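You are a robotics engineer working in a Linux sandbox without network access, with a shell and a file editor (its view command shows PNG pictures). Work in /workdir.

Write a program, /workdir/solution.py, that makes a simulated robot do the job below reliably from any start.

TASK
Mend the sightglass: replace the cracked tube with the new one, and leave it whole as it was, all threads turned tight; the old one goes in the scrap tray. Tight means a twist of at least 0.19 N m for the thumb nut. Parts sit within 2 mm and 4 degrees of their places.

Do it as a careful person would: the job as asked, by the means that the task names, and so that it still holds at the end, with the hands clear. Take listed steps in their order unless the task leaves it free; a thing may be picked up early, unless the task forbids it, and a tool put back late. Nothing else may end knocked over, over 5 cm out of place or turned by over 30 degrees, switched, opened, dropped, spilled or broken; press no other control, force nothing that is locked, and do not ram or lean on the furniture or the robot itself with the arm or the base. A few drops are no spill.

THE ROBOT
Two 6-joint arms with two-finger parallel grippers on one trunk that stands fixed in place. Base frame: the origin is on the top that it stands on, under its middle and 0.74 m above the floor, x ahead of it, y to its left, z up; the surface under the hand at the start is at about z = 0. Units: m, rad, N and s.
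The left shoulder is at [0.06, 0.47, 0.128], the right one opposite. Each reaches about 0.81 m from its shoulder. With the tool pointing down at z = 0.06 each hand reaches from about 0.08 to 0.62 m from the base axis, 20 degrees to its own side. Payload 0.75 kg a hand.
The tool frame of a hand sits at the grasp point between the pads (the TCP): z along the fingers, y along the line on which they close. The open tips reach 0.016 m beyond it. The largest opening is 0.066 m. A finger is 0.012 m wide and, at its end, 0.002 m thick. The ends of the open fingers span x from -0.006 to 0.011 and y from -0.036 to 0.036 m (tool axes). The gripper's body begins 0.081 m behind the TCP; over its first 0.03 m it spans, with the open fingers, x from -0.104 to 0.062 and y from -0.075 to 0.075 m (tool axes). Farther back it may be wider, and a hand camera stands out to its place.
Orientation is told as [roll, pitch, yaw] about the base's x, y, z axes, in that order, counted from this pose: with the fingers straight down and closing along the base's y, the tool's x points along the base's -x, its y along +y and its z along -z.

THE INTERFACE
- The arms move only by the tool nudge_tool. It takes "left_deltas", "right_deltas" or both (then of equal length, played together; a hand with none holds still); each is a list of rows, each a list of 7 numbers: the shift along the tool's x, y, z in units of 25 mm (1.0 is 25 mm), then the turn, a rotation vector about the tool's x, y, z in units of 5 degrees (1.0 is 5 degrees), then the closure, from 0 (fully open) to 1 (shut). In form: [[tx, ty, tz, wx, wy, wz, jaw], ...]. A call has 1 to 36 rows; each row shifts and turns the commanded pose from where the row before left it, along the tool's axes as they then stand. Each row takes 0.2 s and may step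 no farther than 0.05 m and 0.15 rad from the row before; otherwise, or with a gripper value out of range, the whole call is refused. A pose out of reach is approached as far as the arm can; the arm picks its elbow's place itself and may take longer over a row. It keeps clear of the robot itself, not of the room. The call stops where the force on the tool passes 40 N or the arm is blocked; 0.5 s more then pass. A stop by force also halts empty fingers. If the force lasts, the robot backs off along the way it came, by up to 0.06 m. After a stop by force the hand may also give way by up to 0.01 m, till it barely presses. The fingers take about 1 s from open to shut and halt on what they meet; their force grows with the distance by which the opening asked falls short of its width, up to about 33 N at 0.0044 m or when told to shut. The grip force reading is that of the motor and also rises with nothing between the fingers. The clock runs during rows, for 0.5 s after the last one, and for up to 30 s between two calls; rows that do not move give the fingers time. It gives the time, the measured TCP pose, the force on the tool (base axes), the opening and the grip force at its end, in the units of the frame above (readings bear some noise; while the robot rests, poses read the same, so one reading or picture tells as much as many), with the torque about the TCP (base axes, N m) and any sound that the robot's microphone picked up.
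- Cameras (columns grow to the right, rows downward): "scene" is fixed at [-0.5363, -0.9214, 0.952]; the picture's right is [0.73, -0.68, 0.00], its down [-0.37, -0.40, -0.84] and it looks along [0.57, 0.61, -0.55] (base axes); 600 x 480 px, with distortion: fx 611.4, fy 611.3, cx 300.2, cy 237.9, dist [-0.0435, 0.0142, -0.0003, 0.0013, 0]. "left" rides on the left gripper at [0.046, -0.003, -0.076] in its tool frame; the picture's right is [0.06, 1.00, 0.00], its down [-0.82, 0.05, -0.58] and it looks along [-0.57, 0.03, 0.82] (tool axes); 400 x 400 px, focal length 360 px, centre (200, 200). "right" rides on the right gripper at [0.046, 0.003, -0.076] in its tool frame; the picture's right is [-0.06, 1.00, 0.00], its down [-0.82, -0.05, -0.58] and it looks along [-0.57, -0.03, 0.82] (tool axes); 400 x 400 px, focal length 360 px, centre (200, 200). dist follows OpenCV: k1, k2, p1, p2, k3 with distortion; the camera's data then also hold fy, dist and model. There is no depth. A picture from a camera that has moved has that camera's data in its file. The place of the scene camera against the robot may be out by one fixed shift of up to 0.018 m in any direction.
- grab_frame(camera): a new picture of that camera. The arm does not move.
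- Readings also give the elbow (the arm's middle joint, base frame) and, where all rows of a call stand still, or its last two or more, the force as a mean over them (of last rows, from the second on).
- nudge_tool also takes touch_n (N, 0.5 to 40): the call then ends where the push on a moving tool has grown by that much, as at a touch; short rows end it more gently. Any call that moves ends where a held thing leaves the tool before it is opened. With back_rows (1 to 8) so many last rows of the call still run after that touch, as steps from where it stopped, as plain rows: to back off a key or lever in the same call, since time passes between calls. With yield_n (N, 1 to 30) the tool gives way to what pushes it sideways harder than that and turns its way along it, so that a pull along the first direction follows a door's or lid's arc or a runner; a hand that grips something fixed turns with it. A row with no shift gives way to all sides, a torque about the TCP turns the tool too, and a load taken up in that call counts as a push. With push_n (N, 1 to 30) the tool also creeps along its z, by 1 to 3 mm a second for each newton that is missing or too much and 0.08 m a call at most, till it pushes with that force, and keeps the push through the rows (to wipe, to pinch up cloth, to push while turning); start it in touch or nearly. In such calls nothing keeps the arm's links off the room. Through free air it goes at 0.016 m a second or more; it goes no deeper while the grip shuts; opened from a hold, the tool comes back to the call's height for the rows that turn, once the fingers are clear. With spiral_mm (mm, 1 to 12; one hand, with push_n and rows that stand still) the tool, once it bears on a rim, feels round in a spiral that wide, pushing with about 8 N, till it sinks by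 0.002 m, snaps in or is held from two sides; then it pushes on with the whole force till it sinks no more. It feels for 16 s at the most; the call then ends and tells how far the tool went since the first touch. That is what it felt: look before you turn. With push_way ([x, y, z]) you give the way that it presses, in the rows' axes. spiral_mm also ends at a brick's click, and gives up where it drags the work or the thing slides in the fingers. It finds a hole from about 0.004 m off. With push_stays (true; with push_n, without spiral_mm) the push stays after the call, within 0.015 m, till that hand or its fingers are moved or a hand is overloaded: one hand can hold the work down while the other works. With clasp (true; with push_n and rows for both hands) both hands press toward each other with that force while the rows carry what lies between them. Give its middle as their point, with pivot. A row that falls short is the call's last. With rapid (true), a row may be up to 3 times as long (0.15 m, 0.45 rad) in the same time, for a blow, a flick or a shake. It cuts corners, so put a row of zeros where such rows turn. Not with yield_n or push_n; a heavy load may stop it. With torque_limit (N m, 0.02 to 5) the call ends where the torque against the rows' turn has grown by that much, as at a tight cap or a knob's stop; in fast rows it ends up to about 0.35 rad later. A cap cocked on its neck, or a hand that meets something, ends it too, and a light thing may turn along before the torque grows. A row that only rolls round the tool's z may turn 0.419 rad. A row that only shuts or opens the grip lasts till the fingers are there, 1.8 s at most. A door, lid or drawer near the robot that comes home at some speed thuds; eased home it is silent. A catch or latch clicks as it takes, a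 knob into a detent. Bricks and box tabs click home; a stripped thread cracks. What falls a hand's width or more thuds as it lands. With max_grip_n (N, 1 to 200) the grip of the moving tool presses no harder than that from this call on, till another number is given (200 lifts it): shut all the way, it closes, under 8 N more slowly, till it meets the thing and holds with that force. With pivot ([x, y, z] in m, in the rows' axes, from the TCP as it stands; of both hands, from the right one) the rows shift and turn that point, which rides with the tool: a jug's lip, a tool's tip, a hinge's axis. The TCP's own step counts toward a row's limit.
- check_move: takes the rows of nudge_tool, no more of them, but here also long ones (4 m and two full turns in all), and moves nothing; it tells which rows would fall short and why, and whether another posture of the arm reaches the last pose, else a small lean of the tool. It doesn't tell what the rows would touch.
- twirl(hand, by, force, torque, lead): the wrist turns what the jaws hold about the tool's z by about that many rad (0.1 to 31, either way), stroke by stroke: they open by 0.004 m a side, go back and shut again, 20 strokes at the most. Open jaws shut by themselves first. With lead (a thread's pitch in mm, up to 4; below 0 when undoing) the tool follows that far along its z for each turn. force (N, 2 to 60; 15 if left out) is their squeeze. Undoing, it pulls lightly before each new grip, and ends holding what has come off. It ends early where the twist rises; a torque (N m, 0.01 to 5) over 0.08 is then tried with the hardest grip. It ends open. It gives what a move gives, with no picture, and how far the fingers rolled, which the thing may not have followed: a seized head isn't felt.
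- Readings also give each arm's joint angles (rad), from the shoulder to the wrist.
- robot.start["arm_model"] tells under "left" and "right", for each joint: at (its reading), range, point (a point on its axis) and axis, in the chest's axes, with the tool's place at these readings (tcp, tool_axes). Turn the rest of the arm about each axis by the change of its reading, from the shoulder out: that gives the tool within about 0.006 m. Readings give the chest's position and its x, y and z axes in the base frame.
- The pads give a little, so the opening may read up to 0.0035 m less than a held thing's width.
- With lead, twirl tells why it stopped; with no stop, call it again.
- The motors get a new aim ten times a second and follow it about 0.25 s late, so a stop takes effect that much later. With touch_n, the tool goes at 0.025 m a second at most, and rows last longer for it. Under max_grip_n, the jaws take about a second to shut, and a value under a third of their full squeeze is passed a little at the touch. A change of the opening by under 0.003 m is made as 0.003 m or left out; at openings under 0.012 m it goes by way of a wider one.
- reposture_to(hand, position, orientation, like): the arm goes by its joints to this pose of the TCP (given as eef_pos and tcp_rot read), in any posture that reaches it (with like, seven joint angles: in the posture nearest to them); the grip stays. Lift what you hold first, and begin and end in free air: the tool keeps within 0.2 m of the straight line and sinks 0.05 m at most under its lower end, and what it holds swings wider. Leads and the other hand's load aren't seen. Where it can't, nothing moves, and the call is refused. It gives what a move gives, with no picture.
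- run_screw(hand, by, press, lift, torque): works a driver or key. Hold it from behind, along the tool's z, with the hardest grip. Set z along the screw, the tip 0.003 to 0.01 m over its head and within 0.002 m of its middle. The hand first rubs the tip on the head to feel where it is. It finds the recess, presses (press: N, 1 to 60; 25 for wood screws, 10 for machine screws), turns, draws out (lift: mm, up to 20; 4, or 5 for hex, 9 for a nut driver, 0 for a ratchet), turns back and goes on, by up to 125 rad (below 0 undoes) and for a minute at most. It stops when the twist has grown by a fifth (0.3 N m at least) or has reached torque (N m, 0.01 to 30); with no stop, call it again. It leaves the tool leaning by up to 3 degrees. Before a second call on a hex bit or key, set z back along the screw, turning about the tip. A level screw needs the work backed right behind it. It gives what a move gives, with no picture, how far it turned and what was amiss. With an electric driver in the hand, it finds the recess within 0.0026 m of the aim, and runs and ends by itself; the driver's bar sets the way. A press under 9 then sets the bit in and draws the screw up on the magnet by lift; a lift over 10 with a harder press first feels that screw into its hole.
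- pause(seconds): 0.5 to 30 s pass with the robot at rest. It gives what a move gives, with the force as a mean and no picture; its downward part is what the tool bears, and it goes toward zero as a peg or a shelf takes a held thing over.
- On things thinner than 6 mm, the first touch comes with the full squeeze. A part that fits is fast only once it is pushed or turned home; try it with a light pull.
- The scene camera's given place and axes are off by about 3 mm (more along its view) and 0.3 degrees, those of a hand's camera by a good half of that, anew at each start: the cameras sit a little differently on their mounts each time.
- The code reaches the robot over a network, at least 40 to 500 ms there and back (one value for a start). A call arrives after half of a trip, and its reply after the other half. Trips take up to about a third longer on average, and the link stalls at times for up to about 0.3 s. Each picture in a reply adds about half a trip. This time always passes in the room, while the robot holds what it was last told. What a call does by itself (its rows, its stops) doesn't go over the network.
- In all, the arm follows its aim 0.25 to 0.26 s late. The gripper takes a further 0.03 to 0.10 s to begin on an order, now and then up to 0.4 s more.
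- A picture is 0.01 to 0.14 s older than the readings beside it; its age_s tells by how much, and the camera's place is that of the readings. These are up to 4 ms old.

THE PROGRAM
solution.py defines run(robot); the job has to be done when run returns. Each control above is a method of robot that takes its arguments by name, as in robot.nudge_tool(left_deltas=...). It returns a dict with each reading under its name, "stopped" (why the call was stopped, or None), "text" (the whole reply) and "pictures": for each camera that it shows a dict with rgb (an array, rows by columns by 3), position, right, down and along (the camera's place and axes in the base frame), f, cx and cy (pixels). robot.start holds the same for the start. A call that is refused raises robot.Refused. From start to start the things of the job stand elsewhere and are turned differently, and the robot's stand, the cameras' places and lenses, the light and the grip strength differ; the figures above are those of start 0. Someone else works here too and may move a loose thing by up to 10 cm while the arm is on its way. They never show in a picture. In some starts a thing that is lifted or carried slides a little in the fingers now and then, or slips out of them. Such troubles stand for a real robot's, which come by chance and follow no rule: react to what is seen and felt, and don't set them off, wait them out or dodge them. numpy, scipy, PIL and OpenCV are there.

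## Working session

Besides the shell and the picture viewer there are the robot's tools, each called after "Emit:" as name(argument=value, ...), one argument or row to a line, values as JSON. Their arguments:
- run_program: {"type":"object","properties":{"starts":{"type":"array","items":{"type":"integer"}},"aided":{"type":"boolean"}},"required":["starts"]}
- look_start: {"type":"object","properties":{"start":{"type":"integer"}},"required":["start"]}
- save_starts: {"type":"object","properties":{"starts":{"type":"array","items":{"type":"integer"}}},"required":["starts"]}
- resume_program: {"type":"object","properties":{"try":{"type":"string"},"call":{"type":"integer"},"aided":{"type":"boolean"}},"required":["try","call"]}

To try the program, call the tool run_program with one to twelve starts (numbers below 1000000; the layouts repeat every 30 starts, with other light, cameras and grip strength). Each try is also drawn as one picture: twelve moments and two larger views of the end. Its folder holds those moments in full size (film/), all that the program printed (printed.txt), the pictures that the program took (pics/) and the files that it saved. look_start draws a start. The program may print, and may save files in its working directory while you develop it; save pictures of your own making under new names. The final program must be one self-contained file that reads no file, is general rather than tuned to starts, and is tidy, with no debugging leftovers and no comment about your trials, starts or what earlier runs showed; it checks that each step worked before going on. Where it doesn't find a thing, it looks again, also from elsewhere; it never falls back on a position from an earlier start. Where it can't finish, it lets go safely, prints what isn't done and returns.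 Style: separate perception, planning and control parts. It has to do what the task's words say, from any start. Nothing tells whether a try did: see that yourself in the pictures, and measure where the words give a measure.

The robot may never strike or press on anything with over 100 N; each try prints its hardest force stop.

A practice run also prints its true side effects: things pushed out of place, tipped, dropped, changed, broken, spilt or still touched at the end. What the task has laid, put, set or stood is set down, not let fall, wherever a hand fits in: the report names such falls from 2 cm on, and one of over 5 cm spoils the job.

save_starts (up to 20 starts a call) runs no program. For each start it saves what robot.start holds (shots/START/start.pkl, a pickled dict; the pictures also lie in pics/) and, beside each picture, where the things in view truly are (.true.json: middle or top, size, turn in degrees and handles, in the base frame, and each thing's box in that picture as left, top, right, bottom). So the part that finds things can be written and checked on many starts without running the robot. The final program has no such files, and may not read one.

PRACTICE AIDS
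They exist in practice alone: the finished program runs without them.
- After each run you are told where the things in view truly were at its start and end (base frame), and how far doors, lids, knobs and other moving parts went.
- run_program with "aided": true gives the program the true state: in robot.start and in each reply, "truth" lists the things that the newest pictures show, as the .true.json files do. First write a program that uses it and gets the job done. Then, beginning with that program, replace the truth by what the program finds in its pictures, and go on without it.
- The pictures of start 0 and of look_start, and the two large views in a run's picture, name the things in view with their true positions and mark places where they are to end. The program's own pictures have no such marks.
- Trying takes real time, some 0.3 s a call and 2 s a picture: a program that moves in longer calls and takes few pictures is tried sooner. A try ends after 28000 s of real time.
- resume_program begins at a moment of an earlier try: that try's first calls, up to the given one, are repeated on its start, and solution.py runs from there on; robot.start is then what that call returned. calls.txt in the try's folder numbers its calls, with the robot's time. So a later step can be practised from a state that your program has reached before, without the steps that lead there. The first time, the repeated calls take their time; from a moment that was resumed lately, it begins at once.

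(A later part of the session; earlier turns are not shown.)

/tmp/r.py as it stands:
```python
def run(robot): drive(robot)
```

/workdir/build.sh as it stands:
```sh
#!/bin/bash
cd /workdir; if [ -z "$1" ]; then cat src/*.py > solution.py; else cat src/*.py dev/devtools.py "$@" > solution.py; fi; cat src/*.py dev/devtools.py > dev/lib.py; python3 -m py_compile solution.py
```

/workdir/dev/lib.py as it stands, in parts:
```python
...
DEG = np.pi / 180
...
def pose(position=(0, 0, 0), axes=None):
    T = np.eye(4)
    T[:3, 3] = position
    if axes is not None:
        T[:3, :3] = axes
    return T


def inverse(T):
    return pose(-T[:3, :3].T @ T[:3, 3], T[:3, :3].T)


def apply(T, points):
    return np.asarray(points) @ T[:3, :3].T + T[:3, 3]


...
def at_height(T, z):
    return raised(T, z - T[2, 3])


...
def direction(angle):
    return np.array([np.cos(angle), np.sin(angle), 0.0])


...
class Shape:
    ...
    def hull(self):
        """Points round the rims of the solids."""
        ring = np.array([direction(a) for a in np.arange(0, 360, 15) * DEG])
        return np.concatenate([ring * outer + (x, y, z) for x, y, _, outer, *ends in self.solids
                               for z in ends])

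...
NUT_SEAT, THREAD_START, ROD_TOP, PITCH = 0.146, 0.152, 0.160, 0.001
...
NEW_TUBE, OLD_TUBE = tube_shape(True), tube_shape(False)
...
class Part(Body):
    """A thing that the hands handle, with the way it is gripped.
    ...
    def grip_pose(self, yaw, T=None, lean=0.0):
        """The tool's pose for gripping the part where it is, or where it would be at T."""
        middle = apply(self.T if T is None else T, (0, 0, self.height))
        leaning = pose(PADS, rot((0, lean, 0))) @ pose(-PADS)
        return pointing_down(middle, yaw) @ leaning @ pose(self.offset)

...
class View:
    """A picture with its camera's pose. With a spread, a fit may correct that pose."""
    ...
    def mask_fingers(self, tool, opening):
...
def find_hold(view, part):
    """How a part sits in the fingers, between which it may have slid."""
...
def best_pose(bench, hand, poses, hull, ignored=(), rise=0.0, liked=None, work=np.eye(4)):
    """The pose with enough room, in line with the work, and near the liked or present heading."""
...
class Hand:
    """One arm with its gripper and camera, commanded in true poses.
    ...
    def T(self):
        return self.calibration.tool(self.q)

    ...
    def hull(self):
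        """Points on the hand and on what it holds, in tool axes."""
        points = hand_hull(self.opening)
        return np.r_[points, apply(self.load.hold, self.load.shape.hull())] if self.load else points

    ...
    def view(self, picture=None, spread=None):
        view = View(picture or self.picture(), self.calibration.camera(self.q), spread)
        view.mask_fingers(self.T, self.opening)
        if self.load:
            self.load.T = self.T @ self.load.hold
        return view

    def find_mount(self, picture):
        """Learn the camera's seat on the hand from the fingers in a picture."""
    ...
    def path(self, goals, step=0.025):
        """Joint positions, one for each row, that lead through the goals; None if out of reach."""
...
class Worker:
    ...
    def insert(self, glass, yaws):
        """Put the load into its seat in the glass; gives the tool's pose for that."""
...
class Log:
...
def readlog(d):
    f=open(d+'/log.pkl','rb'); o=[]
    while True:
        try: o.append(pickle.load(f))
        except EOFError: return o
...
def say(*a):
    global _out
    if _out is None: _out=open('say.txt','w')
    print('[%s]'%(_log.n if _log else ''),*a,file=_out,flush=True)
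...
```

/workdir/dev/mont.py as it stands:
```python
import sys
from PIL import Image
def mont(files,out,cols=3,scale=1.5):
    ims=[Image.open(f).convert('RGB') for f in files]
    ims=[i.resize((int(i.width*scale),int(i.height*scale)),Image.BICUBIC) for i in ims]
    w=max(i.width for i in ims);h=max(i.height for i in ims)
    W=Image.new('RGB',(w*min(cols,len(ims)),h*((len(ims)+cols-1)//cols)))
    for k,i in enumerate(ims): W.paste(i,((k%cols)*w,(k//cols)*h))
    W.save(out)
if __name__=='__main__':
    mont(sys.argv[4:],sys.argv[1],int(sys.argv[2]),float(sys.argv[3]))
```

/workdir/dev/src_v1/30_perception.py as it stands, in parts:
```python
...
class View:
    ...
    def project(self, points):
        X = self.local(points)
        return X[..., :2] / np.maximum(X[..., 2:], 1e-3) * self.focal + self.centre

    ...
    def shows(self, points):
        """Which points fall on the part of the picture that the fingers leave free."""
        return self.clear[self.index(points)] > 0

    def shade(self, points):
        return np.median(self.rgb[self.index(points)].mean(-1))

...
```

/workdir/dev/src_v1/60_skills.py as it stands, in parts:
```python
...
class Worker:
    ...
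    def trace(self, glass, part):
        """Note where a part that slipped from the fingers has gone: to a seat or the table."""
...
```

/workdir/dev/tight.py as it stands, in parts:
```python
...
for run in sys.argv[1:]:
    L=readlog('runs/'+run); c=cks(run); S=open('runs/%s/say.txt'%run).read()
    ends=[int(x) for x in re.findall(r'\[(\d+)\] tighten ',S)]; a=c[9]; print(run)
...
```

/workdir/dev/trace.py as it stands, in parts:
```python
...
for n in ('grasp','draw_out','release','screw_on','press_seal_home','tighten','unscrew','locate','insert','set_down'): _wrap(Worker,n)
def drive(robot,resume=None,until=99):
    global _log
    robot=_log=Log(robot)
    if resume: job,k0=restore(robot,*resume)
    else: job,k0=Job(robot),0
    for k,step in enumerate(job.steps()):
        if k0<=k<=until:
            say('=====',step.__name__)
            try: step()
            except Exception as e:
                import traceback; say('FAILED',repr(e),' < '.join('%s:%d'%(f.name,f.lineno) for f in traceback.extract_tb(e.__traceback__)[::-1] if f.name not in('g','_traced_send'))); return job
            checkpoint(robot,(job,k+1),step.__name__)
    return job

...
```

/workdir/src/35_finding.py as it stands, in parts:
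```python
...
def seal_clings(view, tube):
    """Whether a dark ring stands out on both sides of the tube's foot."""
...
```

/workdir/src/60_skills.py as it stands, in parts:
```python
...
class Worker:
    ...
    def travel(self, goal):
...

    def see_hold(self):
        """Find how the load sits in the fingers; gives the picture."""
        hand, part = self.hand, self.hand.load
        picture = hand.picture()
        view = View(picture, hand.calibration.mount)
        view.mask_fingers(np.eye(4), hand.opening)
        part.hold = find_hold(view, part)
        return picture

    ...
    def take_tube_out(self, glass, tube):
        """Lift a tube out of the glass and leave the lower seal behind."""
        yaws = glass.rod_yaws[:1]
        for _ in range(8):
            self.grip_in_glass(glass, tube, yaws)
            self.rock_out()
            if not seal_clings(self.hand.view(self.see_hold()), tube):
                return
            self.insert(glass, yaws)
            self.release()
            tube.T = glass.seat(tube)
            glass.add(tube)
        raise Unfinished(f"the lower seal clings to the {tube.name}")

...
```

View /tmp/m.png

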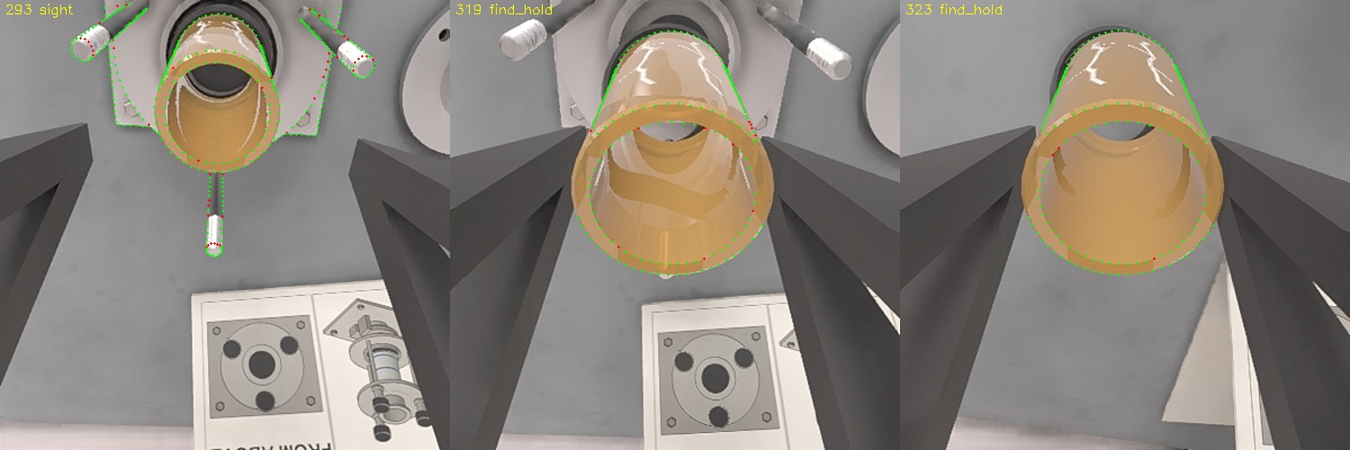

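```bash
cd /workdir && grep -ac "NOTE cling" runs/0[3-7]*/say.txt | awk -F: '{n++; if($2>0){c++; printf "%s ",$0}} END{print "\n",n,c}' | sed 's/runs\///g; s/\/say.txt//g'; L=""; for s in 185 183 184 186 187 188 189 190; do n=$(awk '/===== put_tube_in/,/CHECKPOINT.*put_tube_in/' runs/072_start$s/say.txt | grep -a "fit sight" | head -1 | sed 's/^\[\([0-9]*\)\].*/\1/'); L="$L $(ls runs/072_start$s/fits/0${n}_* | tail -1)"; done; python3 dev/mont.py /tmp/m.png 4 0.7 $L; grep -n "def shade" -A8 src/30_perception.py; grep -n "class Log" -A28 dev/devtools.py
```

```text
048_start170:1 050_start182:1 
 113 2
60:    def shade(self, points):
61-        return np.median(self.rgb[self.index(points)].mean(-1))
62-
63-    def mask_fingers(self, tool, opening):
64-        height = self.clear.shape[0]
65-        covered = np.zeros_like(self.clear)
66-        for side, outline in zip((-1, 1), finger_outlines(opening)):
67-            u = self.project(apply(tool, outline))
68-            outer, lower = u[0] + 3 * (u[0] - u[1]), u[4] + 2 * (u[4] - u[3])
6:class Log:
7-    def __init__(s,robot,replay=None):
8-        s._r=robot; s.start=robot.start; s.Refused=robot.Refused; s.n=0; s.t=0; s.old=[]
9-        if replay:
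10-            L=readlog('/workdir/runs/'+replay[0]); s.start=L[0][2]; s.old=L[1:replay[1]+1]
11-        s.truth=s.start.get('truth')
12-        s._f=open('log.pkl','wb'); s.note('start',{},s.start)
13-    def note(s,name,k,r):
14-        pickle.dump((name,k,r),s._f); s._f.flush()
15-    def __getattr__(s,name):
16-        def f(**k):
17-            if s.n<len(s.old):
18-                n0,k0,r=s.old[s.n]
19-                if n0!=name: raise RuntimeError('replay differs at %d: %s %s'%(s.n+1,n0,name))
20-            else:
21-                try: r=getattr(s._r,name)(**k)
22-                except s.Refused as e: r=dict(refused=str(e))
23-            s.n+=1; s.note(name,k,r)
24-            if 'refused' in r: raise s.Refused(r['refused'])
25-            s.truth=r.get('truth',s.truth); s.t=r.get('t',s.t); return r
26-        return f
27-def readlog(d):
28-    f=open(d+'/log.pkl','rb'); o=[]
29-    while True:
30-        try: o.append(pickle.load(f))
31-        except EOFError: return o
32-_out=None; _log=None
33-def say(*a):
34-    global _out
```

View /tmp/m.png

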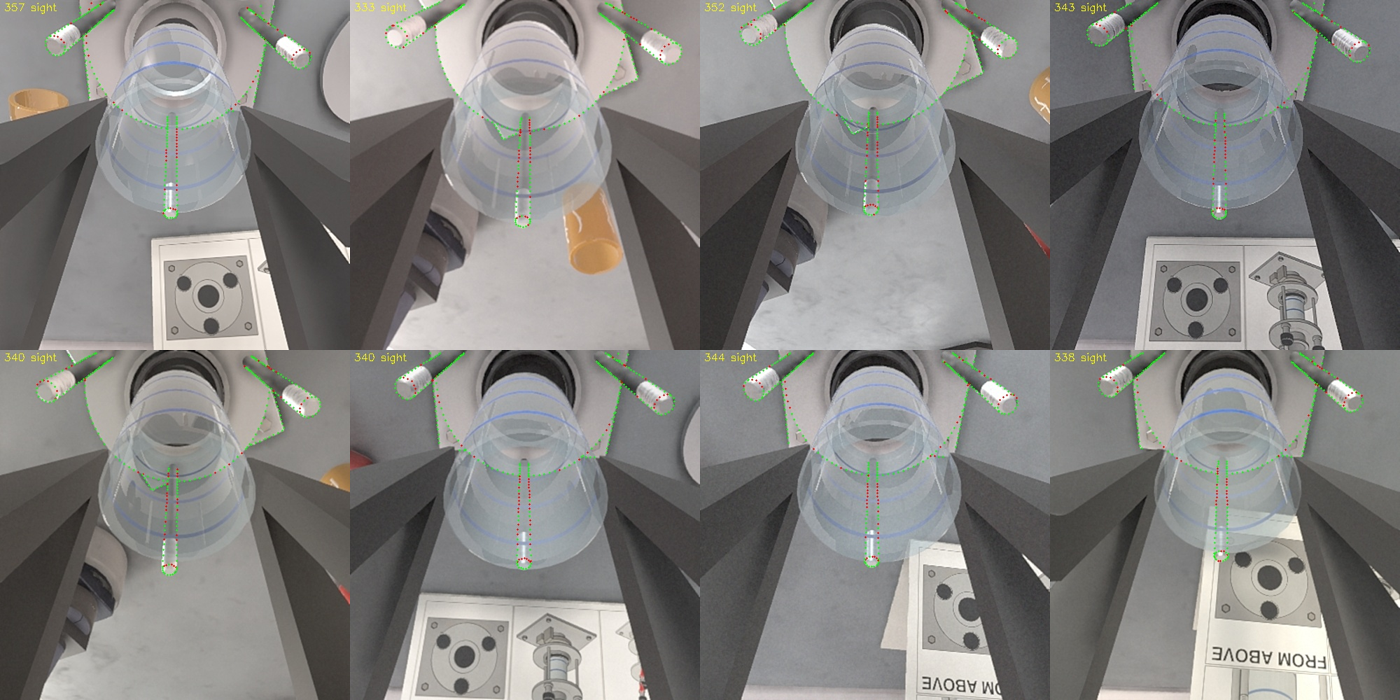

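```bash
cd /workdir && cat >> src/35_finding.py <<'E'


def seal_in_seat(view, seal, tube):
    """Whether the lower seal shows dark against the stand, on the side away from the tube."""
    away = np.arctan2(*(seal.T[:2, 3] - tube.T[:2, 3])[::-1])
    arc = np.array([direction(away + a * DEG) for a in range(-50, 51, 5)])
    ring, shelf = (seal.T[:3, 3] + r * arc + (0, 0, z) for r, z in ((0.0215, 0.007), (0.04, 0.001)))
    return view.shade(ring[view.shows(ring)]) < 0.55 * view.shade(shelf[view.shows(shelf)])
E
python3 - <<'E'
p='/workdir/src/60_skills.py'; s=open(p).read()
s=s.replace('''            if not seal_clings(self.hand.view(self.see_hold()), tube):
                return
''','''            clings = seal_clings(self.hand.view(self.see_hold()), tube)
            if not clings and self.sees_lower_seal(glass):
                return
''')
s=s.replace('''    def see_hold(self):''','''    def sees_lower_seal(self, glass):
        """Whether the lower seal is in its seat, seen past the tube that was drawn out of it."""
        hand, tube = self.hand, self.hand.load
        above = at_height(hand.T, ROD_TOP + 0.018 + tube.height)
        poses = [above @ pose((0.012, side * 0.055, 0)) for side in (1, -1)]
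        self.travel(best_pose(self.bench, hand, poses, hand.hull(), [tube]))
        return seal_in_seat(hand.view(), glass.lower_seal, tube)

    def see_hold(self):''')
open(p,'w').write(s)
p='/workdir/dev/trace.py'; s=open(p).read()
s=s.replace('''def drive(robot,resume=None,until=99):
    global _log
    robot=_log=Log(robot)''','''def drive(robot,resume=None,until=99,replay=None):
    global _log
    robot=_log=Log(robot,replay)''')
s+='''
_sis=seal_in_seat
def seal_in_seat(view,seal,tube):
    r=_sis(view,seal,tube); away=np.arctan2(*(seal.T[:2,3]-tube.T[:2,3])[::-1]); arc=np.array([direction(away+a*DEG) for a in range(-50,51,5)])
    P=[seal.T[:3,3]+q*arc+(0,0,z) for q,z in ((0.0215,0.007),(0.04,0.001))]; P=[p[view.shows(p)] for p in P]; im=view.rgb.copy()
    for p in P:
        for u in view.project(p): cv2.circle(im,tuple(np.round(u).astype(int).tolist()),1,(255,0,0),-1)
    cv2.imwrite('seat_%d.jpg'%_log.n,im[...,::-1]); say('' if r else 'NOTE','inseat',r,'%.2f'%(view.shade(P[0])/view.shade(P[1])),len(P[0]),len(P[1])); return r
'''
open(p,'w').write(s)
E
grep -n "def shows" -A8 src/30_perception.py; echo "def run(robot): drive(robot,('072_start185',289),6,('072_start185',319)); say('NOTE end',truths(_log))" > /tmp/r.py; ./build.sh dev/trace.py /tmp/r.py
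```

```text
56:    def shows(self, points):
57-        """Which points fall on the part of the picture that the fingers leave free."""
58-        return self.clear[self.index(points)] > 0
59-
60-    def shade(self, points):
61-        return np.median(self.rgb[self.index(points)].mean(-1))
62-
63-    def mask_fingers(self, tool, opening):
64-        height = self.clear.shape[0]
```

Emit:
resume_program(
  try="072_start185",
  call=319,
  aided=true,
)

```text
start 185: the program ran to its end; ended at 1093 s after 463 calls; force stops 0; side effects: none; picture: runs/073_start185/film.png
truly, at the start (base frame, m): new tube middle [0.015, 0.102, 0.038], turned 33.0 degrees; top flange middle [0.17, 0.11, 0.152], turned -90.0 degrees; thumb nut middle [0.214, 0.11, 0.164], turned -90.0 degrees; thumb nut middle [0.148, 0.148, 0.164], turned -90.0 degrees; thumb nut middle [0.148, 0.072, 0.164], turned -90.0 degrees; cracked tube middle [0.17, 0.11, 0.099], turned -90.0 degrees; scrap tray top [0.198, -0.226, 0.004], turned -66.0 degrees; leaflet middle [0.453, 0.317, 0.133], turned -81.0 degrees; scrap tray middle [0.198, -0.226, 0.02], turned -66.0 degrees
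truly, at the end (base frame, m): rubber seal middle [0.219, 0.148, 0.031], turned 126.0 degrees; new tube middle [0.015, 0.102, 0.038], turned 33.0 degrees; rubber seal middle [0.042, 0.252, 0.006], turned -61.0 degrees; top flange middle [0.183, 0.281, 0.017], turned -91.0 degrees; thumb nut middle [-0.028, 0.192, 0.018], turned -45.0 degrees; thumb nut middle [-0.047, 0.272, 0.018], turned -50.0 degrees; cracked tube middle [0.168, 0.109, 0.096], turned -86.0 degrees; scrap tray top [0.198, -0.226, 0.004], turned -66.0 degrees; leaflet middle [0.453, 0.317, 0.133], turned -81.0 degrees; scrap tray middle [0.198, -0.226, 0.02], turned -66.0 degrees
```

```bash
cd /workdir && d=$(ls -d runs/*/ | tail -1); grep -av "  fit " $d/say.txt | tail -n +8 | cut -c1-170; python3 dev/mont.py /tmp/m.png 3 1 $d/seat_*.jpg
```

```text
[317] draw_out  True t547 p [180.97 105.53 151.08] yaw-0  w43.0 Fz-6 Tz0.03 TRUE [0.178, 0.109] foot 0.074 tilt 8
[319]   hold cracked tube [-1.45 -0.46 -0.02  0.39 -0.39 -0.  ] 
[323] NOTE inseat False 0.74 21 19
[327]   hold cracked tube [-0.57 -0.06  0.06  0.03 -0.47 -0.  ] 
[331] descend  True t562 p [166.22 105.96 150.45] yaw0 miss [ 0.14 -0.21 -0.27  0.   -0.02  0.04] w43.0 Fz3 Tz0.01 TRUE [0.169, 0.11] foot 0.076 tilt 1
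[344] press  False t578 p [166.74 106.06 132.7 ] yaw0 miss [ 0.67 -0.11 -0.03 -0.05 -0.24  0.01] w43.0 Fz11 Tz-0.01 TRUE [0.17, 0.11] foot 0.058 tilt 1
[344] insert   t578 p [166.74 106.06 132.7 ] yaw0  w43.0 Fz11 Tz-0.01 TRUE [0.17, 0.11] foot 0.058 tilt 1
[347] release   t581 p [166.43 106.24 168.4 ] yaw0  w56.0 Fz-5 Tz-0.01 
[357] descend  True t593 p [167.38 106.46 132.26] yaw0 miss [ 0.18  0.49 -1.13  0.22 -0.    0.14] w56.0 Fz-2 Tz-0.04 
[358] grasp ['cracked tube'] True t594 p [166.99 105.98 132.36] yaw0  w43.0 Fz1 Tz0.01 TRUE [0.17, 0.109] foot 0.058 tilt 0
[359] press  True t596 p [166.99 105.88 132.26] yaw0 miss [ 0.01 -0.1   5.9  -0.06  0.    0.  ] w43.0 Fz13 Tz0.08 TRUE [0.17, 0.109] foot 0.058 tilt 0
[363] press  True t600 p [171.24 104.75 133.16] yaw0 miss [ 0.29 -1.16  5.85 -0.47 -0.08  0.02] w43.0 Fz14 Tz0.02 TRUE [0.173, 0.108] foot 0.058 tilt 2
[367] press  True t605 p [173.68 104.74 133.26] yaw0 miss [-1.27 -1.19  5.1  -0.42 -0.01 -0.07] w43.0 Fz16 Tz0.01 TRUE [0.174, 0.108] foot 0.058 tilt 3
[370] press  True t609 p [178.38 104.76 134.14] yaw1 miss [-0.61 -1.19  5.35 -0.42 -0.05  0.24] w43.0 Fz17 Tz0.03 TRUE [0.177, 0.108] foot 0.058 tilt 6
[375] draw_out  True t614 p [177.95 104.31 146.88] yaw1  w43.0 Fz-6 Tz0.04 TRUE [0.177, 0.108] foot 0.07 tilt 6
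[377]   hold cracked tube [-3.06 -0.12  0.83  0.06 -1.79 -0.  ] 
[381] NOTE inseat False 0.73 21 18
[385]   hold cracked tube [-0.5   0.13  0.11 -0.05 -0.38 -0.  ] 
[393] descend  True t635 p [166.25 106.48 150.99] yaw0 miss [ 0.11 -0.09 -0.08 -0.29 -0.02  0.06] w43.0 Fz-1 Tz-0.01 TRUE [0.169, 0.11] foot 0.077 tilt 1
[406] press  False t650 p [166.07 106.92 132.47] yaw0 miss [-0.07  0.36 -0.6  -0.1   0.03  0.07] w43.0 Fz0 Tz0.00 TRUE [0.169, 0.11] foot 0.058 tilt 1
[406] insert   t650 p [166.07 106.92 132.47] yaw0  w43.0 Fz0 Tz0.00 TRUE [0.169, 0.11] foot 0.058 tilt 1
[409] release   t654 p [165.05 107.5  167.84] yaw0  w56.0 Fz-5 Tz-0.03 
[420] descend  True t667 p [165.34 108.69 133.43] yaw-0 miss [-0.16  0.47  0.23  0.21 -0.06 -0.2 ] w56.0 Fz-5 Tz-0.01 
[421] grasp ['cracked tube'] True t668 p [165.14 108.28 133.95] yaw0  w43.0 Fz0 Tz0.01 TRUE [0.168, 0.112] foot 0.058 tilt 0
[423] press  True t671 p [165.49 107.89 133.53] yaw-0 miss [ 0.35 -0.39  5.58 -0.47 -0.16 -0.05] w43.0 Fz18 Tz0.02 TRUE [0.168, 0.111] foot 0.058 tilt 0
[427] press  True t676 p [169.11 107.43 134.16] yaw0 miss [-0.33 -0.46  5.57 -0.29  0.09  0.04] w43.0 Fz14 Tz0.06 TRUE [0.17, 0.111] foot 0.058 tilt 2
[432] press  True t682 p [172.97 106.84 134.42] yaw-0 miss [-0.47 -1.05  4.97 -0.42 -0.12 -0.01] w43.0 Fz16 Tz0.02 TRUE [0.173, 0.11] foot 0.058 tilt 3
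[436] press  True t686 p [176.37 106.73 134.54] yaw-0 miss [-1.12 -1.17  4.46 -0.32  0.11 -0.1 ] w43.0 Fz17 Tz-0.04 TRUE [0.175, 0.11] foot 0.058 tilt 5
[441] draw_out  True t692 p [176.32 105.8  149.31] yaw0  w43.0 Fz-4 Tz-0.01 TRUE [0.175, 0.109] foot 0.073 tilt 5
[443]   hold cracked tube [-4.63  0.23  0.22 -0.15 -3.66  0.01] NOTE slid
[447] NOTE inseat False 0.78 21 21
[451]   hold cracked tube [ 0.16 -0.09 -0.14 -0.01  0.06 -0.  ] 
[457] descend  True t710 p [167.04 106.88 150.87] yaw0 miss [ 0.14  0.57 -0.92  0.38 -0.03  0.2 ] w43.0 Fz-4 Tz-0.05 TRUE [0.169, 0.111] foot 0.075 tilt 1
[470] press  False t725 p [167.41 105.69 133.38] yaw0 miss [ 0.51 -0.62 -0.41 -0.25 -0.01  0.2 ] w43.0 Fz14 Tz-0.01 TRUE [0.169, 0.109] foot 0.058 tilt 0
[470] insert   t725 p [167.41 105.69 133.38] yaw0  w43.0 Fz14 Tz-0.01 TRUE [0.169, 0.109] foot 0.058 tilt 0
[473] release   t729 p [166.11 105.43 168.55] yaw0  w56.0 Fz-6 Tz-0.04 
[487] descend  True t746 p [165.91 105.23 133.93] yaw-0 miss [-0.73 -0.34  0.87 -0.32 -0.27 -0.38] w56.0 Fz0 Tz-0.01 
[488] grasp ['cracked tube'] True t748 p [165.81 105.43 134.13] yaw-0  w43.0 Fz0 Tz0.00 TRUE [0.169, 0.109] foot 0.058 tilt 0
[490] press  True t751 p [166.04 105.03 134.13] yaw-0 miss [ 0.23 -0.4   6.   -0.3  -0.05 -0.11] w43.0 Fz15 Tz0.12 TRUE [0.17, 0.108] foot 0.058 tilt 0
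[494] press  True t755 p [170.07 104.2  134.82] yaw-0 miss [ 0.08 -0.82  5.62 -0.46 -0.13  0.18] w43.0 Fz17 Tz0.00 TRUE [0.172, 0.107] foot 0.058 tilt 3
[498] press  True t760 p [174.01 103.68 135.54] yaw-0 miss [ 0.02 -1.32  5.47 -0.42 -0.06  0.12] w43.0 Fz16 Tz0.09 TRUE [0.174, 0.107] foot 0.058 tilt 5
[501] press  True t764 p [177.91 104.08 136.16] yaw-0 miss [-0.12 -0.91  5.44 -0.42  0.12  0.23] w43.0 Fz17 Tz0.01 TRUE [0.176, 0.107] foot 0.058 tilt 8
[506] draw_out  True t769 p [177.73 103.97 151.38] yaw-0  w43.0 Fz-4 Tz0.04 TRUE [0.176, 0.107] foot 0.073 tilt 8
[508]   hold cracked tube [-1.81 -0.2   0.33  0.2  -0.77 -0.  ] 
[512] NOTE inseat False 0.76 21 21
[516]   hold cracked tube [-0.28  0.02  0.12 -0.01 -0.16 -0.  ] 
[522] descend  True t787 p [165.06 106.04 152.6 ] yaw0 miss [-0.01 -0.35  0.3  -0.23 -0.01 -0.02] w43.0 Fz-5 Tz-0.02 TRUE [0.169, 0.109] foot 0.077 tilt 1
[534] press  False t801 p [166.8  105.69 134.18] yaw0 miss [ 1.74 -0.7  -0.12 -0.23 -0.06  0.11] w43.0 Fz3 Tz-0.05 TRUE [0.17, 0.109] foot 0.058 tilt 1
[534] insert   t801 p [166.8  105.69 134.18] yaw0  w43.0 Fz3 Tz-0.05 TRUE [0.17, 0.109] foot 0.058 tilt 1
[537] release   t805 p [166.58 105.76 170.62] yaw-0  w56.0 Fz-6 Tz-0.01 
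[546] descend  True t815 p [167.7  105.36 133.09] yaw0 miss [-0.13 -0.26 -0.03  0.04  0.06  0.02] w56.0 Fz1 Tz0.00 
[547] grasp ['cracked tube'] True t816 p [167.71 105.25 133.09] yaw0  w42.7 Fz1 Tz0.02 TRUE [0.171, 0.109] foot 0.058 tilt 0
[549] press  True t819 p [167.72 105.47 133.18] yaw0 miss [ 0.01  0.21  6.08 -0.17 -0.11  0.  ] w42.7 Fz14 Tz0.02 TRUE [0.171, 0.109] foot 0.058 tilt 0
[551] press  True t821 p [171.93 104.64 133.97] yaw0 miss [ 0.25 -0.85  5.75 -0.07 -0.03 -0.09] w42.7 Fz15 Tz0.06 TRUE [0.173, 0.108] foot 0.058 tilt 3
[554] press  True t825 p [175.6  104.51 134.5 ] yaw0 miss [-0.08 -0.99  5.43 -0.24  0.11  0.23] w42.7 Fz16 Tz-0.02 TRUE [0.175, 0.107] foot 0.058 tilt 5
[559] press  True t831 p [179.62 104.13 134.79] yaw0 miss [-0.1  -1.39  5.09 -0.36  0.12  0.17] w42.7 Fz20 Tz-0.02 TRUE [0.177, 0.107] foot 0.058 tilt 7
[564] draw_out  True t836 p [178.94 104.11 150.34] yaw0  w42.7 Fz-5 Tz0.03 TRUE [0.177, 0.107] foot 0.073 tilt 7
[566]   hold cracked tube [-1.91 -0.16  0.54  0.14 -1.07  0.  ] 
[570] NOTE inseat False 0.77 21 21
[574]   hold cracked tube [-0.42  0.11  0.17  0.01 -0.25 -0.  ] 
[583] descend  True t858 p [167.04 107.26 150.66] yaw1 miss [ 0.98  1.02 -1.08  0.1   0.19  0.36] w42.7 Fz-2 Tz-0.05 TRUE [0.17, 0.111] foot 0.075 tilt 1
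[595] press  False t873 p [166.09 105.69 133.3 ] yaw0 miss [ 0.02 -0.56 -0.43 -0.08 -0.09 -0.13] w42.7 Fz4 Tz0.00 TRUE [0.169, 0.109] foot 0.058 tilt 1
[595] insert   t873 p [166.09 105.69 133.3 ] yaw0  w42.7 Fz4 Tz0.00 TRUE [0.169, 0.109] foot 0.058 tilt 1
[598] release   t877 p [165.96 106.45 169.46] yaw-0  w55.6 Fz-5 Tz0.00 
[612] descend  True t894 p [166.39 106.28 132.96] yaw0 miss [-0.19  0.56 -0.2  -0.01 -0.05  0.03] w55.6 Fz-1 Tz-0.02 
[613] grasp ['cracked tube'] True t896 p [166.06 107.38 133.36] yaw0  w42.7 Fz-0 Tz-0.01 TRUE [0.169, 0.111] foot 0.058 tilt 0
[615] press  True t898 p [166.62 106.38 133.35] yaw0 miss [ 0.56 -0.99  5.99 -0.58 -0.15  0.01] w42.7 Fz13 Tz0.05 TRUE [0.17, 0.109] foot 0.058 tilt 1
[619] press  True t903 p [170.09 104.73 133.59] yaw0 miss [-0.48 -1.68  5.18 -0.69  0.04  0.07] w42.7 Fz15 Tz0.03 TRUE [0.172, 0.107] foot 0.058 tilt 2
[623] press  True t908 p [174.24 103.91 134.51] yaw0 miss [-0.33 -2.52  5.25 -0.71  0.12  0.02] w42.7 Fz17 Tz0.02 TRUE [0.174, 0.107] foot 0.058 tilt 4
[628] press  True t914 p [178.03 104.35 134.86] yaw1 miss [-0.59 -2.09  4.96 -0.58 -0.04  0.36] w42.7 Fz15 Tz-0.03 TRUE [0.176, 0.107] foot 0.058 tilt 6
[633] draw_out  True t919 p [177.17 104.01 148.52] yaw1  w42.7 Fz-6 Tz0.02 TRUE [0.176, 0.107] foot 0.071 tilt 6
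[635]   hold cracked tube [-3.13  0.45  0.59 -0.36 -2.19  0.01] 
[639] NOTE inseat False 0.77 21 21
[643]   hold cracked tube [-0.05  0.08  0.06 -0.08 -0.02 -0.  ] 
[649] descend  True t937 p [166.25 106.2  151.78] yaw0 miss [ 0.03 -0.28  0.2   0.09  0.03 -0.12] w42.7 Fz-5 Tz0.00 TRUE [0.169, 0.11] foot 0.076 tilt 1
[661] press  False t952 p [166.5  105.76 133.34] yaw0 miss [ 0.28 -0.71 -0.25 -0.06 -0.13 -0.03] w42.7 Fz6 Tz-0.02 TRUE [0.169, 0.109] foot 0.058 tilt 1
[661] insert   t952 p [166.5  105.76 133.34] yaw0  w42.7 Fz6 Tz-0.02 TRUE [0.169, 0.109] foot 0.058 tilt 1
[664] release   t955 p [166.2  105.18 169.16] yaw0  w55.6 Fz-5 Tz0.01 
[674] descend  True t967 p [167.01 105.72 132.62] yaw0 miss [ 0.42  0.08 -0.82 -0.01 -0.28  0.15] w55.6 Fz4 Tz0.02 
[675] grasp ['cracked tube'] True t968 p [167.21 105.79 132.54] yaw0  w42.7 Fz6 Tz-0.04 TRUE [0.17, 0.109] foot 0.058 tilt 0
[676] press  True t969 p [167.21 105.79 132.54] yaw0 miss [ 0.  0.  6.  0. -0. -0.] w42.7 Fz12 Tz0.06 TRUE [0.17, 0.109] foot 0.058 tilt 0
[680] press  True t974 p [170.45 104.78 133.02] yaw0 miss [-0.7  -1.04  5.42 -0.58 -0.19  0.1 ] w42.7 Fz19 Tz0.08 TRUE [0.172, 0.108] foot 0.058 tilt 2
[684] press  True t979 p [174.21 104.72 133.37] yaw1 miss [-0.95 -1.12  4.92 -0.57  0.12  0.42] w42.7 Fz17 Tz-0.03 TRUE [0.174, 0.108] foot 0.058 tilt 3
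[688] press  True t984 p [178.01 104.74 133.75] yaw0 miss [-1.19 -1.12  4.65 -0.59  0.07  0.12] w42.7 Fz16 Tz0.06 TRUE [0.176, 0.108] foot 0.058 tilt 5
[693] draw_out  True t989 p [177.53 104.23 148.79] yaw0  w42.7 Fz-6 Tz-0.01 TRUE [0.176, 0.108] foot 0.073 tilt 5
[695]   hold cracked tube [-5.83  0.51  0.83 -0.38 -4.11  0.01] NOTE slid
[699] NOTE inseat False 0.76 21 21
[703]   hold cracked tube [-0.07  0.35  0.01 -0.28 -0.05  0.  ] 
[711] descend  True t1010 p [166.51 106.08 151.58] yaw0 miss [-0.52  0.06  0.66 -0.09  0.07  0.05] w42.7 Fz-4 Tz0.02 TRUE [0.169, 0.109] foot 0.077 tilt 0
[724] press  False t1026 p [167.15 105.51 132.34] yaw0 miss [ 0.12 -0.51 -0.58  0.02  0.01 -0.16] w42.7 Fz6 Tz0.01 TRUE [0.169, 0.109] foot 0.058 tilt 0
[724] insert   t1026 p [167.15 105.51 132.34] yaw0  w42.7 Fz6 Tz0.01 TRUE [0.169, 0.109] foot 0.058 tilt 0
[727] release   t1029 p [166.15 105.03 167.24] yaw-0  w55.6 Fz-5 Tz-0.04 
[736] descend  True t1039 p [166.61 104.69 132.67] yaw0 miss [ 0.35 -0.31 -0.6   0.04 -0.05 -0.09] w55.6 Fz1 Tz-0.02 
[737] grasp ['cracked tube'] True t1041 p [166.71 104.69 132.57] yaw0  w42.7 Fz1 Tz-0.01 TRUE [0.169, 0.108] foot 0.058 tilt 0
[738] press  True t1042 p [166.72 104.79 132.57] yaw0 miss [ 0.01  0.09  6.   -0.12  0.    0.  ] w42.7 Fz15 Tz0.02 TRUE [0.169, 0.108] foot 0.058 tilt 0
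[741] press  True t1045 p [168.65 103.73 132.52] yaw0 miss [-2.02 -1.06  4.89 -0.27  0.21  0.14] w42.7 Fz17 Tz0.05 TRUE [0.17, 0.107] foot 0.058 tilt 1
[745] press  True t1050 p [173.11 103.73 133.3 ] yaw0 miss [-1.57 -1.07  4.83 -0.46  0.11  0.08] w42.7 Fz18 Tz0.04 TRUE [0.174, 0.107] foot 0.058 tilt 3
[748] press  True t1054 p [177.52 104.53 133.88] yaw0 miss [-1.2  -0.28  4.78 -0.7   0.07  0.21] w42.7 Fz18 Tz0.02 TRUE [0.176, 0.108] foot 0.058 tilt 5
[753] draw_out  True t1060 p [177.17 103.69 148.25] yaw0  w42.7 Fz-7 Tz0.04 TRUE [0.176, 0.107] foot 0.072 tilt 5
[755]   hold cracked tube [-5.21  0.52  0.67 -0.38 -3.51  0.01] NOTE slid
[759] NOTE inseat False 0.79 21 21
[763]   hold cracked tube [-0.16  0.28  0.11 -0.26 -0.06 -0.  ] 
[767] descend  True t1074 p [167.21 106.25 149.95] yaw0 miss [ 0.22 -0.02 -1.04 -0.01 -0.13 -0.05] w42.7 Fz2 Tz-0.02 TRUE [0.169, 0.11] foot 0.075 tilt 1
[779] press  False t1089 p [166.93 106.17 132.56] yaw0 miss [-0.06 -0.1  -0.43  0.01  0.05  0.07] w42.7 Fz11 Tz0.02 TRUE [0.169, 0.11] foot 0.058 tilt 0
[779] insert   t1089 p [166.93 106.17 132.56] yaw0  w42.7 Fz11 Tz0.02 TRUE [0.169, 0.11] foot 0.058 tilt 0
[782] release   t1092 p [165.82 106.77 167.25] yaw0  w55.6 Fz-5 Tz0.03 
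[782] FAILED Unfinished('the lower seal clings to the cracked tube') take_tube_out:1699 < fetch:1980 < transfer:1986 < park:2014 < take_tube_out:2048 < drive:2255
[782] NOTE end rubber seal [0.219, 0.148, 0.031] y126.0 t90; new tube [0.015, 0.102, 0.038] y33.0 t0; top flange [0.183, 0.281, 0.017] y-91.0 t0; thumb nut [-0.028, 0.192
```

View /tmp/m.png

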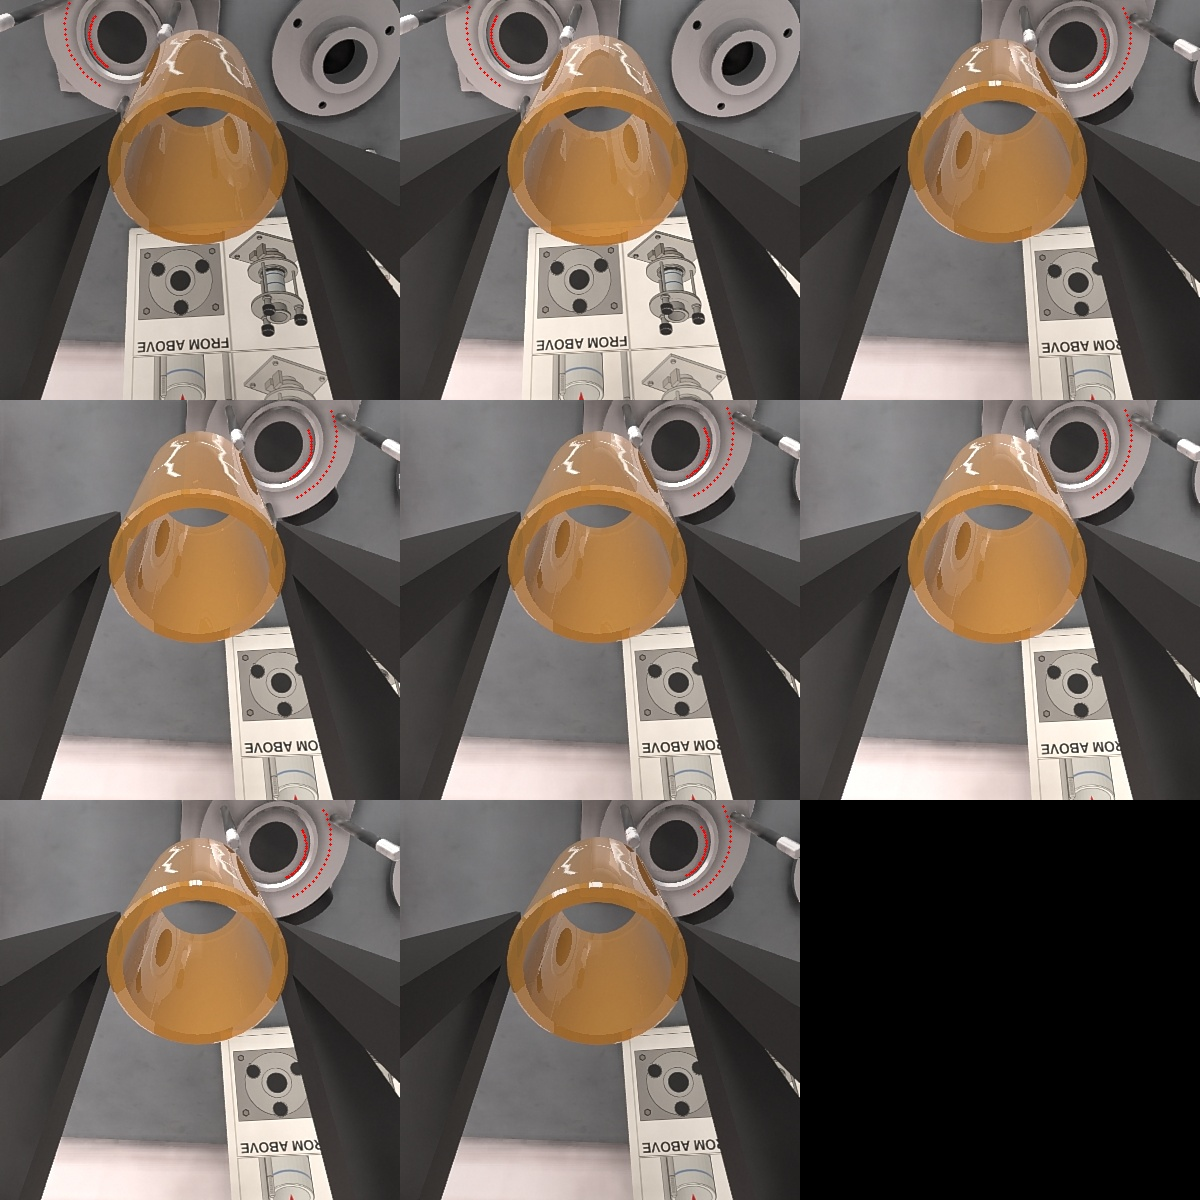

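```bash
cd /workdir && cat > /tmp/t.py <<'E'
import sys; sys.path.insert(0,'dev')
from lib import *
for run,a,b in (('072_start185',288,338),('073_start185',319,330)):
    L=readlog('runs/'+run); print(run); last=None
    for n in range(a,b):
        name,k,r=L[n]
        if 'truth' in r:
            S=[(t['centre'],t['tilt'],t.get('foot_top_z')) for t in r['truth'] if t['name'] in('rubber seal','cracked tube') and t['centre'][1]<.2]
            if S!=last: print(n,name,S); last=S
E
python3 /tmp/t.py | cut -c1-200
```

```text
072_start185
288 nudge_tool [([0.172, 0.109, 0.099], 0, [0.061, 0.137])]
293 grab_frame [([0.171, 0.109, 0.064], 0, [0.058, 0.069]), ([0.172, 0.109, 0.099], 0, [0.061, 0.137])]
300 nudge_tool [([0.171, 0.109, 0.064], 0, [0.058, 0.069]), ([0.173, 0.109, 0.099], 0, [0.061, 0.138])]
301 nudge_tool [([0.171, 0.109, 0.064], 0, [0.058, 0.069]), ([0.172, 0.109, 0.1], 0, [0.061, 0.138])]
302 nudge_tool [([0.171, 0.109, 0.064], 0, [0.058, 0.069]), ([0.172, 0.109, 0.099], 0, [0.061, 0.137])]
303 nudge_tool [([0.172, 0.109, 0.064], 2, [0.058, 0.071]), ([0.174, 0.109, 0.1], 3, [0.061, 0.139])]
305 nudge_tool [([0.171, 0.109, 0.064], 2, [0.058, 0.071]), ([0.174, 0.109, 0.1], 3, [0.061, 0.139])]
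306 nudge_tool [([0.171, 0.109, 0.064], 2, [0.058, 0.07]), ([0.174, 0.109, 0.1], 3, [0.061, 0.139])]
307 nudge_tool [([0.172, 0.109, 0.065], 4, [0.058, 0.073]), ([0.176, 0.109, 0.101], 5, [0.061, 0.141])]
308 nudge_tool [([0.172, 0.109, 0.065], 4, [0.058, 0.072]), ([0.176, 0.109, 0.101], 5, [0.061, 0.141])]
310 nudge_tool [([0.172, 0.109, 0.066], 7, [0.057, 0.075]), ([0.178, 0.109, 0.102], 8, [0.061, 0.143])]
311 nudge_tool [([0.172, 0.109, 0.066], 7, [0.058, 0.075]), ([0.178, 0.109, 0.102], 8, [0.061, 0.143])]
312 nudge_tool [([0.172, 0.109, 0.066], 7, [0.057, 0.075]), ([0.178, 0.109, 0.101], 8, [0.061, 0.142])]
313 nudge_tool [([0.172, 0.109, 0.066], 7, [0.058, 0.075]), ([0.178, 0.109, 0.102], 8, [0.061, 0.143])]
314 nudge_tool [([0.171, 0.109, 0.07], 7, [0.061, 0.079]), ([0.178, 0.109, 0.105], 8, [0.065, 0.146])]
315 nudge_tool [([0.171, 0.109, 0.072], 5, [0.064, 0.081]), ([0.178, 0.109, 0.109], 8, [0.068, 0.15])]
316 nudge_tool [([0.172, 0.109, 0.073], 5, [0.065, 0.081]), ([0.178, 0.109, 0.112], 8, [0.071, 0.153])]
317 nudge_tool [([0.173, 0.109, 0.073], 10, [0.062, 0.085]), ([0.178, 0.109, 0.115], 8, [0.074, 0.156])]
318 nudge_tool [([0.176, 0.108, 0.099], 28, [0.078, 0.12]), ([0.173, 0.11, 0.145], 1, [0.107, 0.183])]
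319 grab_frame [([0.176, 0.108, 0.099], 28, [0.078, 0.12]), ([0.173, 0.11, 0.145], 1, [0.107, 0.184])]
320 check_move [([0.176, 0.107, 0.099], 29, [0.078, 0.121]), ([0.173, 0.11, 0.145], 1, [0.107, 0.184])]
322 nudge_tool [([0.308, -0.007, 0.04], 31, [0.018, 0.062]), ([0.304, -0.006, 0.087], 1, [0.048, 0.125])]
323 grab_frame [([0.308, -0.007, 0.039], 32, [0.017, 0.062]), ([0.304, -0.006, 0.087], 1, [0.048, 0.125])]
324 nudge_tool [([0.33, -0.012, 0.006], 0, [0.0, 0.011]), ([0.304, -0.005, 0.084], 1, [0.046, 0.122])]
325 nudge_tool [([0.33, -0.012, 0.006], 0, [0.0, 0.011]), ([0.302, -0.007, 0.077], 1, [0.039, 0.116])]
326 nudge_tool [([0.33, -0.012, 0.006], 0, [0.0, 0.011]), ([0.302, -0.007, 0.074], 1, [0.035, 0.112])]
327 nudge_tool [([0.33, -0.012, 0.006], 0, [0.0, 0.011]), ([0.302, -0.007, 0.068], 1, [0.03, 0.107])]
328 nudge_tool [([0.33, -0.012, 0.006], 0, [0.0, 0.011]), ([0.302, -0.006, 0.068], 1, [0.03, 0.106])]
329 nudge_tool [([0.33, -0.012, 0.006], 0, [0.0, 0.011]), ([0.302, -0.006, 0.069], 1, [0.031, 0.108])]
330 nudge_tool [([0.33, -0.012, 0.006], 0, [0.0, 0.011]), ([0.302, -0.008, 0.057], 1, [0.019, 0.096])]
331 nudge_tool [([0.33, -0.012, 0.006], 1, [0.0, 0.012]), ([0.302, -0.006, 0.049], 1, [0.011, 0.087])]
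332 nudge_tool [([0.33, -0.012, 0.006], 0, [0.0, 0.011]), ([0.302, -0.006, 0.049], 1, [0.01, 0.087])]
333 nudge_tool [([0.331, -0.012, 0.006], 0, [0.0, 0.011]), ([0.302, -0.007, 0.049], 1, [0.01, 0.087])]
334 nudge_tool [([0.331, -0.013, 0.006], 0, [0.0, 0.011]), ([0.302, -0.008, 0.049], 1, [0.01, 0.087])]
336 nudge_tool [([0.331, -0.013, 0.006], 0, [0.0, 0.011]), ([0.259, 0.0, 0.022], 90, [-0.005, 0.049])]
073_start185
319 nudge_tool [([0.219, 0.148, 0.031], 90, [-0.004, 0.066]), ([0.169, 0.109, 0.096], 0, [0.058, 0.134])]
324 nudge_tool [([0.219, 0.148, 0.031], 90, [-0.004, 0.066]), ([0.169, 0.111, 0.096], 0, [0.058, 0.134])]
325 nudge_tool [([0.219, 0.148, 0.031], 90, [-0.004, 0.066]), ([0.17, 0.109, 0.096], 1, [0.058, 0.134])]
327 nudge_tool [([0.219, 0.148, 0.031], 90, [-0.004, 0.066]), ([0.172, 0.109, 0.097], 3, [0.058, 0.136])]
328 nudge_tool [([0.219, 0.148, 0.031], 90, [-0.004, 0.066]), ([0.172, 0.108, 0.097], 3, [0.058, 0.136])]
329 nudge_tool [([0.219, 0.148, 0.031], 90, [-0.004, 0.066]), ([0.172, 0.107, 0.097], 2, [0.058, 0.136])]
```

```bash
cd /workdir && ./build.sh && cat > dev/cling.py <<'E'
import sys,glob,re,pickle; sys.path.insert(0,'dev')
from lib import *
out=[]
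for d in sorted(glob.glob('runs/0[3-7]*/')):
    try: txt=open(d+'say.txt',errors='ignore').read()
    except: continue
    ns=[int(m.group(1)) for m in re.finditer(r"draw_out .*\n(?:.*fit find_hold.*\n)*\[(\d+)\]   hold cracked tube",txt)]
    if not ns or 'take_nuts_off' not in txt or not txt.startswith('[0]'): continue
    L=readlog(d); st=L[0][2]
    class R: start=st
    h=Hand(R,'left'); h.find_mount(st['pictures']['left'])
    for n in ns:
        r=L[n][2]
        if 'pictures' not in r: continue
        w=[x[2]['left_width'] for x in L[n-3:n] if 'left_width' in x[2]][-1]
        view=View(r['pictures']['left'],h.calibration.mount); view.mask_fingers(np.eye(4),w)
        p=Part('t',OLD_TUBE,np.eye(4)); p.hold=inverse(p.grip_pose(0)); p.T=find_hold(view,p)
        S=[(t['centre'][2],t['tilt']) for t in r.get('truth',[]) if t['name']=='rubber seal' and t['centre'][2]>.03]
        out.append((d[5:-1],n,r['pictures']['left'],h.calibration.mount,p.T,S))
pickle.dump(out,open('/tmp/cling.pkl','wb')); print(len(out))
E
time python3 dev/cling.py; cat > /tmp/t.py <<'E'
import sys,pickle; sys.path.insert(0,'dev')
from lib import *
rows=[]
for d,n,pic,mount,T,S in pickle.load(open('/tmp/cling.pkl','rb')):
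    view=View(pic,mount); eye=apply(inverse(T),view.T[:3,3]); front=np.arctan2(eye[1],eye[0]); v=[]
    for side in (-1,1):
      for lo,hi in((62,80),(74,92)):
        arc=np.array([direction(front+side*a*DEG) for a in range(lo,hi,2)])
        v.append(min(view.shade(apply(T,r*arc+(0,0,z))) for r in (0.0235,0.025) for z in (0.007,0.001,-0.005))/view.shade(apply(T,0.033*arc)))
    rows.append((min(v[0],v[2]),d,n,np.round(v,2),S))
rows.sort(key=lambda r:r[0])
for r in rows[:22]: print(*r[1:])
print(np.percentile([r[0] for r in rows],[25,50,75]),len(rows))
E
python3 /tmp/t.py
```

```text
62
047_start144 289 [0.75 0.73 0.09 0.82] [(0.064, 0)]
048_start169 294 [0.74 0.77 0.11 0.81] [(0.063, 0)]
045_start107 311 [0.7  0.79 0.11 0.79] [(0.064, 0)]
050_start182 317 [0.76 0.26 0.12 0.23] [(0.114, 5)]
072_start185 319 [0.82 0.77 0.18 0.34] [(0.099, 28)]
050_start174 291 [0.78 0.77 0.18 0.79] [(0.064, 0)]
050_start180 298 [0.19 0.82 0.73 0.76] [(0.063, 0)]
072_start190 296 [0.78 0.78 0.21 0.76] [(0.063, 0)]
050_start176 323 [0.81 0.79 0.21 0.77] [(0.064, 0)]
047_start124 296 [0.75 0.8  0.21 0.76] [(0.063, 0)]
048_start167 303 [0.22 0.8  0.77 0.8 ] [(0.063, 0)]
072_start186 298 [0.22 0.77 0.77 0.78] [(0.063, 0)]
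048_start170 291 [0.25 0.23 0.24 0.21] [(0.11, 2)]
045_start105 311 [0.72 0.82 0.24 0.79] [(0.063, 0)]
046_start121 308 [0.24 0.74 0.77 0.76] [(0.064, 0)]
047_start106 329 [0.79 0.79 0.24 0.79] [(0.063, 0)]
050_start177 327 [0.8  0.76 0.25 0.76] [(0.064, 0)]
046_start126 297 [0.25 0.8  0.72 0.88] [(0.063, 0)]
046_start127 292 [0.71 0.8  0.26 0.78] [(0.064, 0)]
072_start191 354 [0.75 0.88 0.26 0.8 ] [(0.064, 0)]
050_start172 299 [0.76 0.73 0.26 0.79] [(0.064, 0)]
072_start188 301 [0.79 0.85 0.26 0.73] [(0.063, 0)]
[0.24 0.32 0.58] 62
real	0m25.365s
user	0m22.322s
sys	0m1.725s
```

```bash
cd /workdir && sed -i 's/min(v\[0\],v\[2\])/min(v[1],v[3])/; s/rows\[:22\]/rows[:9]/' /tmp/t.py && python3 /tmp/t.py; cat > /tmp/t2.py <<'E'
import sys,pickle; sys.path.insert(0,'dev')
from lib import *
ims=[]
for d,n,pic,mount,T,S in pickle.load(open('/tmp/cling.pkl','rb')):
    if (d,n) in(('050_start182',317),('072_start185',319),('048_start170',291),('047_start144',289),('050_start180',298),('072_start190',296)):
        view=View(pic,mount); eye=apply(inverse(T),view.T[:3,3]); front=np.arctan2(eye[1],eye[0]); im=cv2.resize(view.rgb,None,fx=2,fy=2,interpolation=cv2.INTER_CUBIC)
        for side in (-1,1):
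            arc=np.array([direction(front+side*a*DEG) for a in range(74,92,4)])
            for r,z in [(r,z) for r in (0.0235,0.025) for z in (0.007,-0.005)]+[(0.033,0)]:
                for u in view.project(apply(T,r*arc+(0,0,z))): cv2.circle(im,tuple(np.round((u+.5)*2-.5).astype(int).tolist()),1,(255,0,0),-1)
        im=im[:240,200:600].copy(); cv2.putText(im,d,(0,230),0,.6,(0,255,0)); ims.append(im)
cv2.imwrite('/tmp/m.png',np.vstack([np.hstack(ims[:3]),np.hstack(ims[3:])])[...,::-1])
E
python3 /tmp/t2.py
```

```text
048_start170 291 [0.25 0.23 0.24 0.21] [(0.11, 2)]
050_start182 317 [0.76 0.26 0.12 0.23] [(0.114, 5)]
072_start185 319 [0.82 0.77 0.18 0.34] [(0.099, 28)]
050_start173 303 [0.34 0.72 0.82 0.78] [(0.063, 0)]
048_start150 287 [0.41 0.72 0.82 0.8 ] [(0.063, 0)]
050_start179 310 [0.71 0.72 0.76 0.74] [(0.064, 0)]
050_start175 323 [0.28 0.72 0.82 0.82] [(0.063, 0)]
050_start172 299 [0.76 0.73 0.26 0.79] [(0.064, 0)]
050_start181 307 [0.8  0.77 0.28 0.73] [(0.063, 0)]
[0.75 0.76 0.78] 62
```

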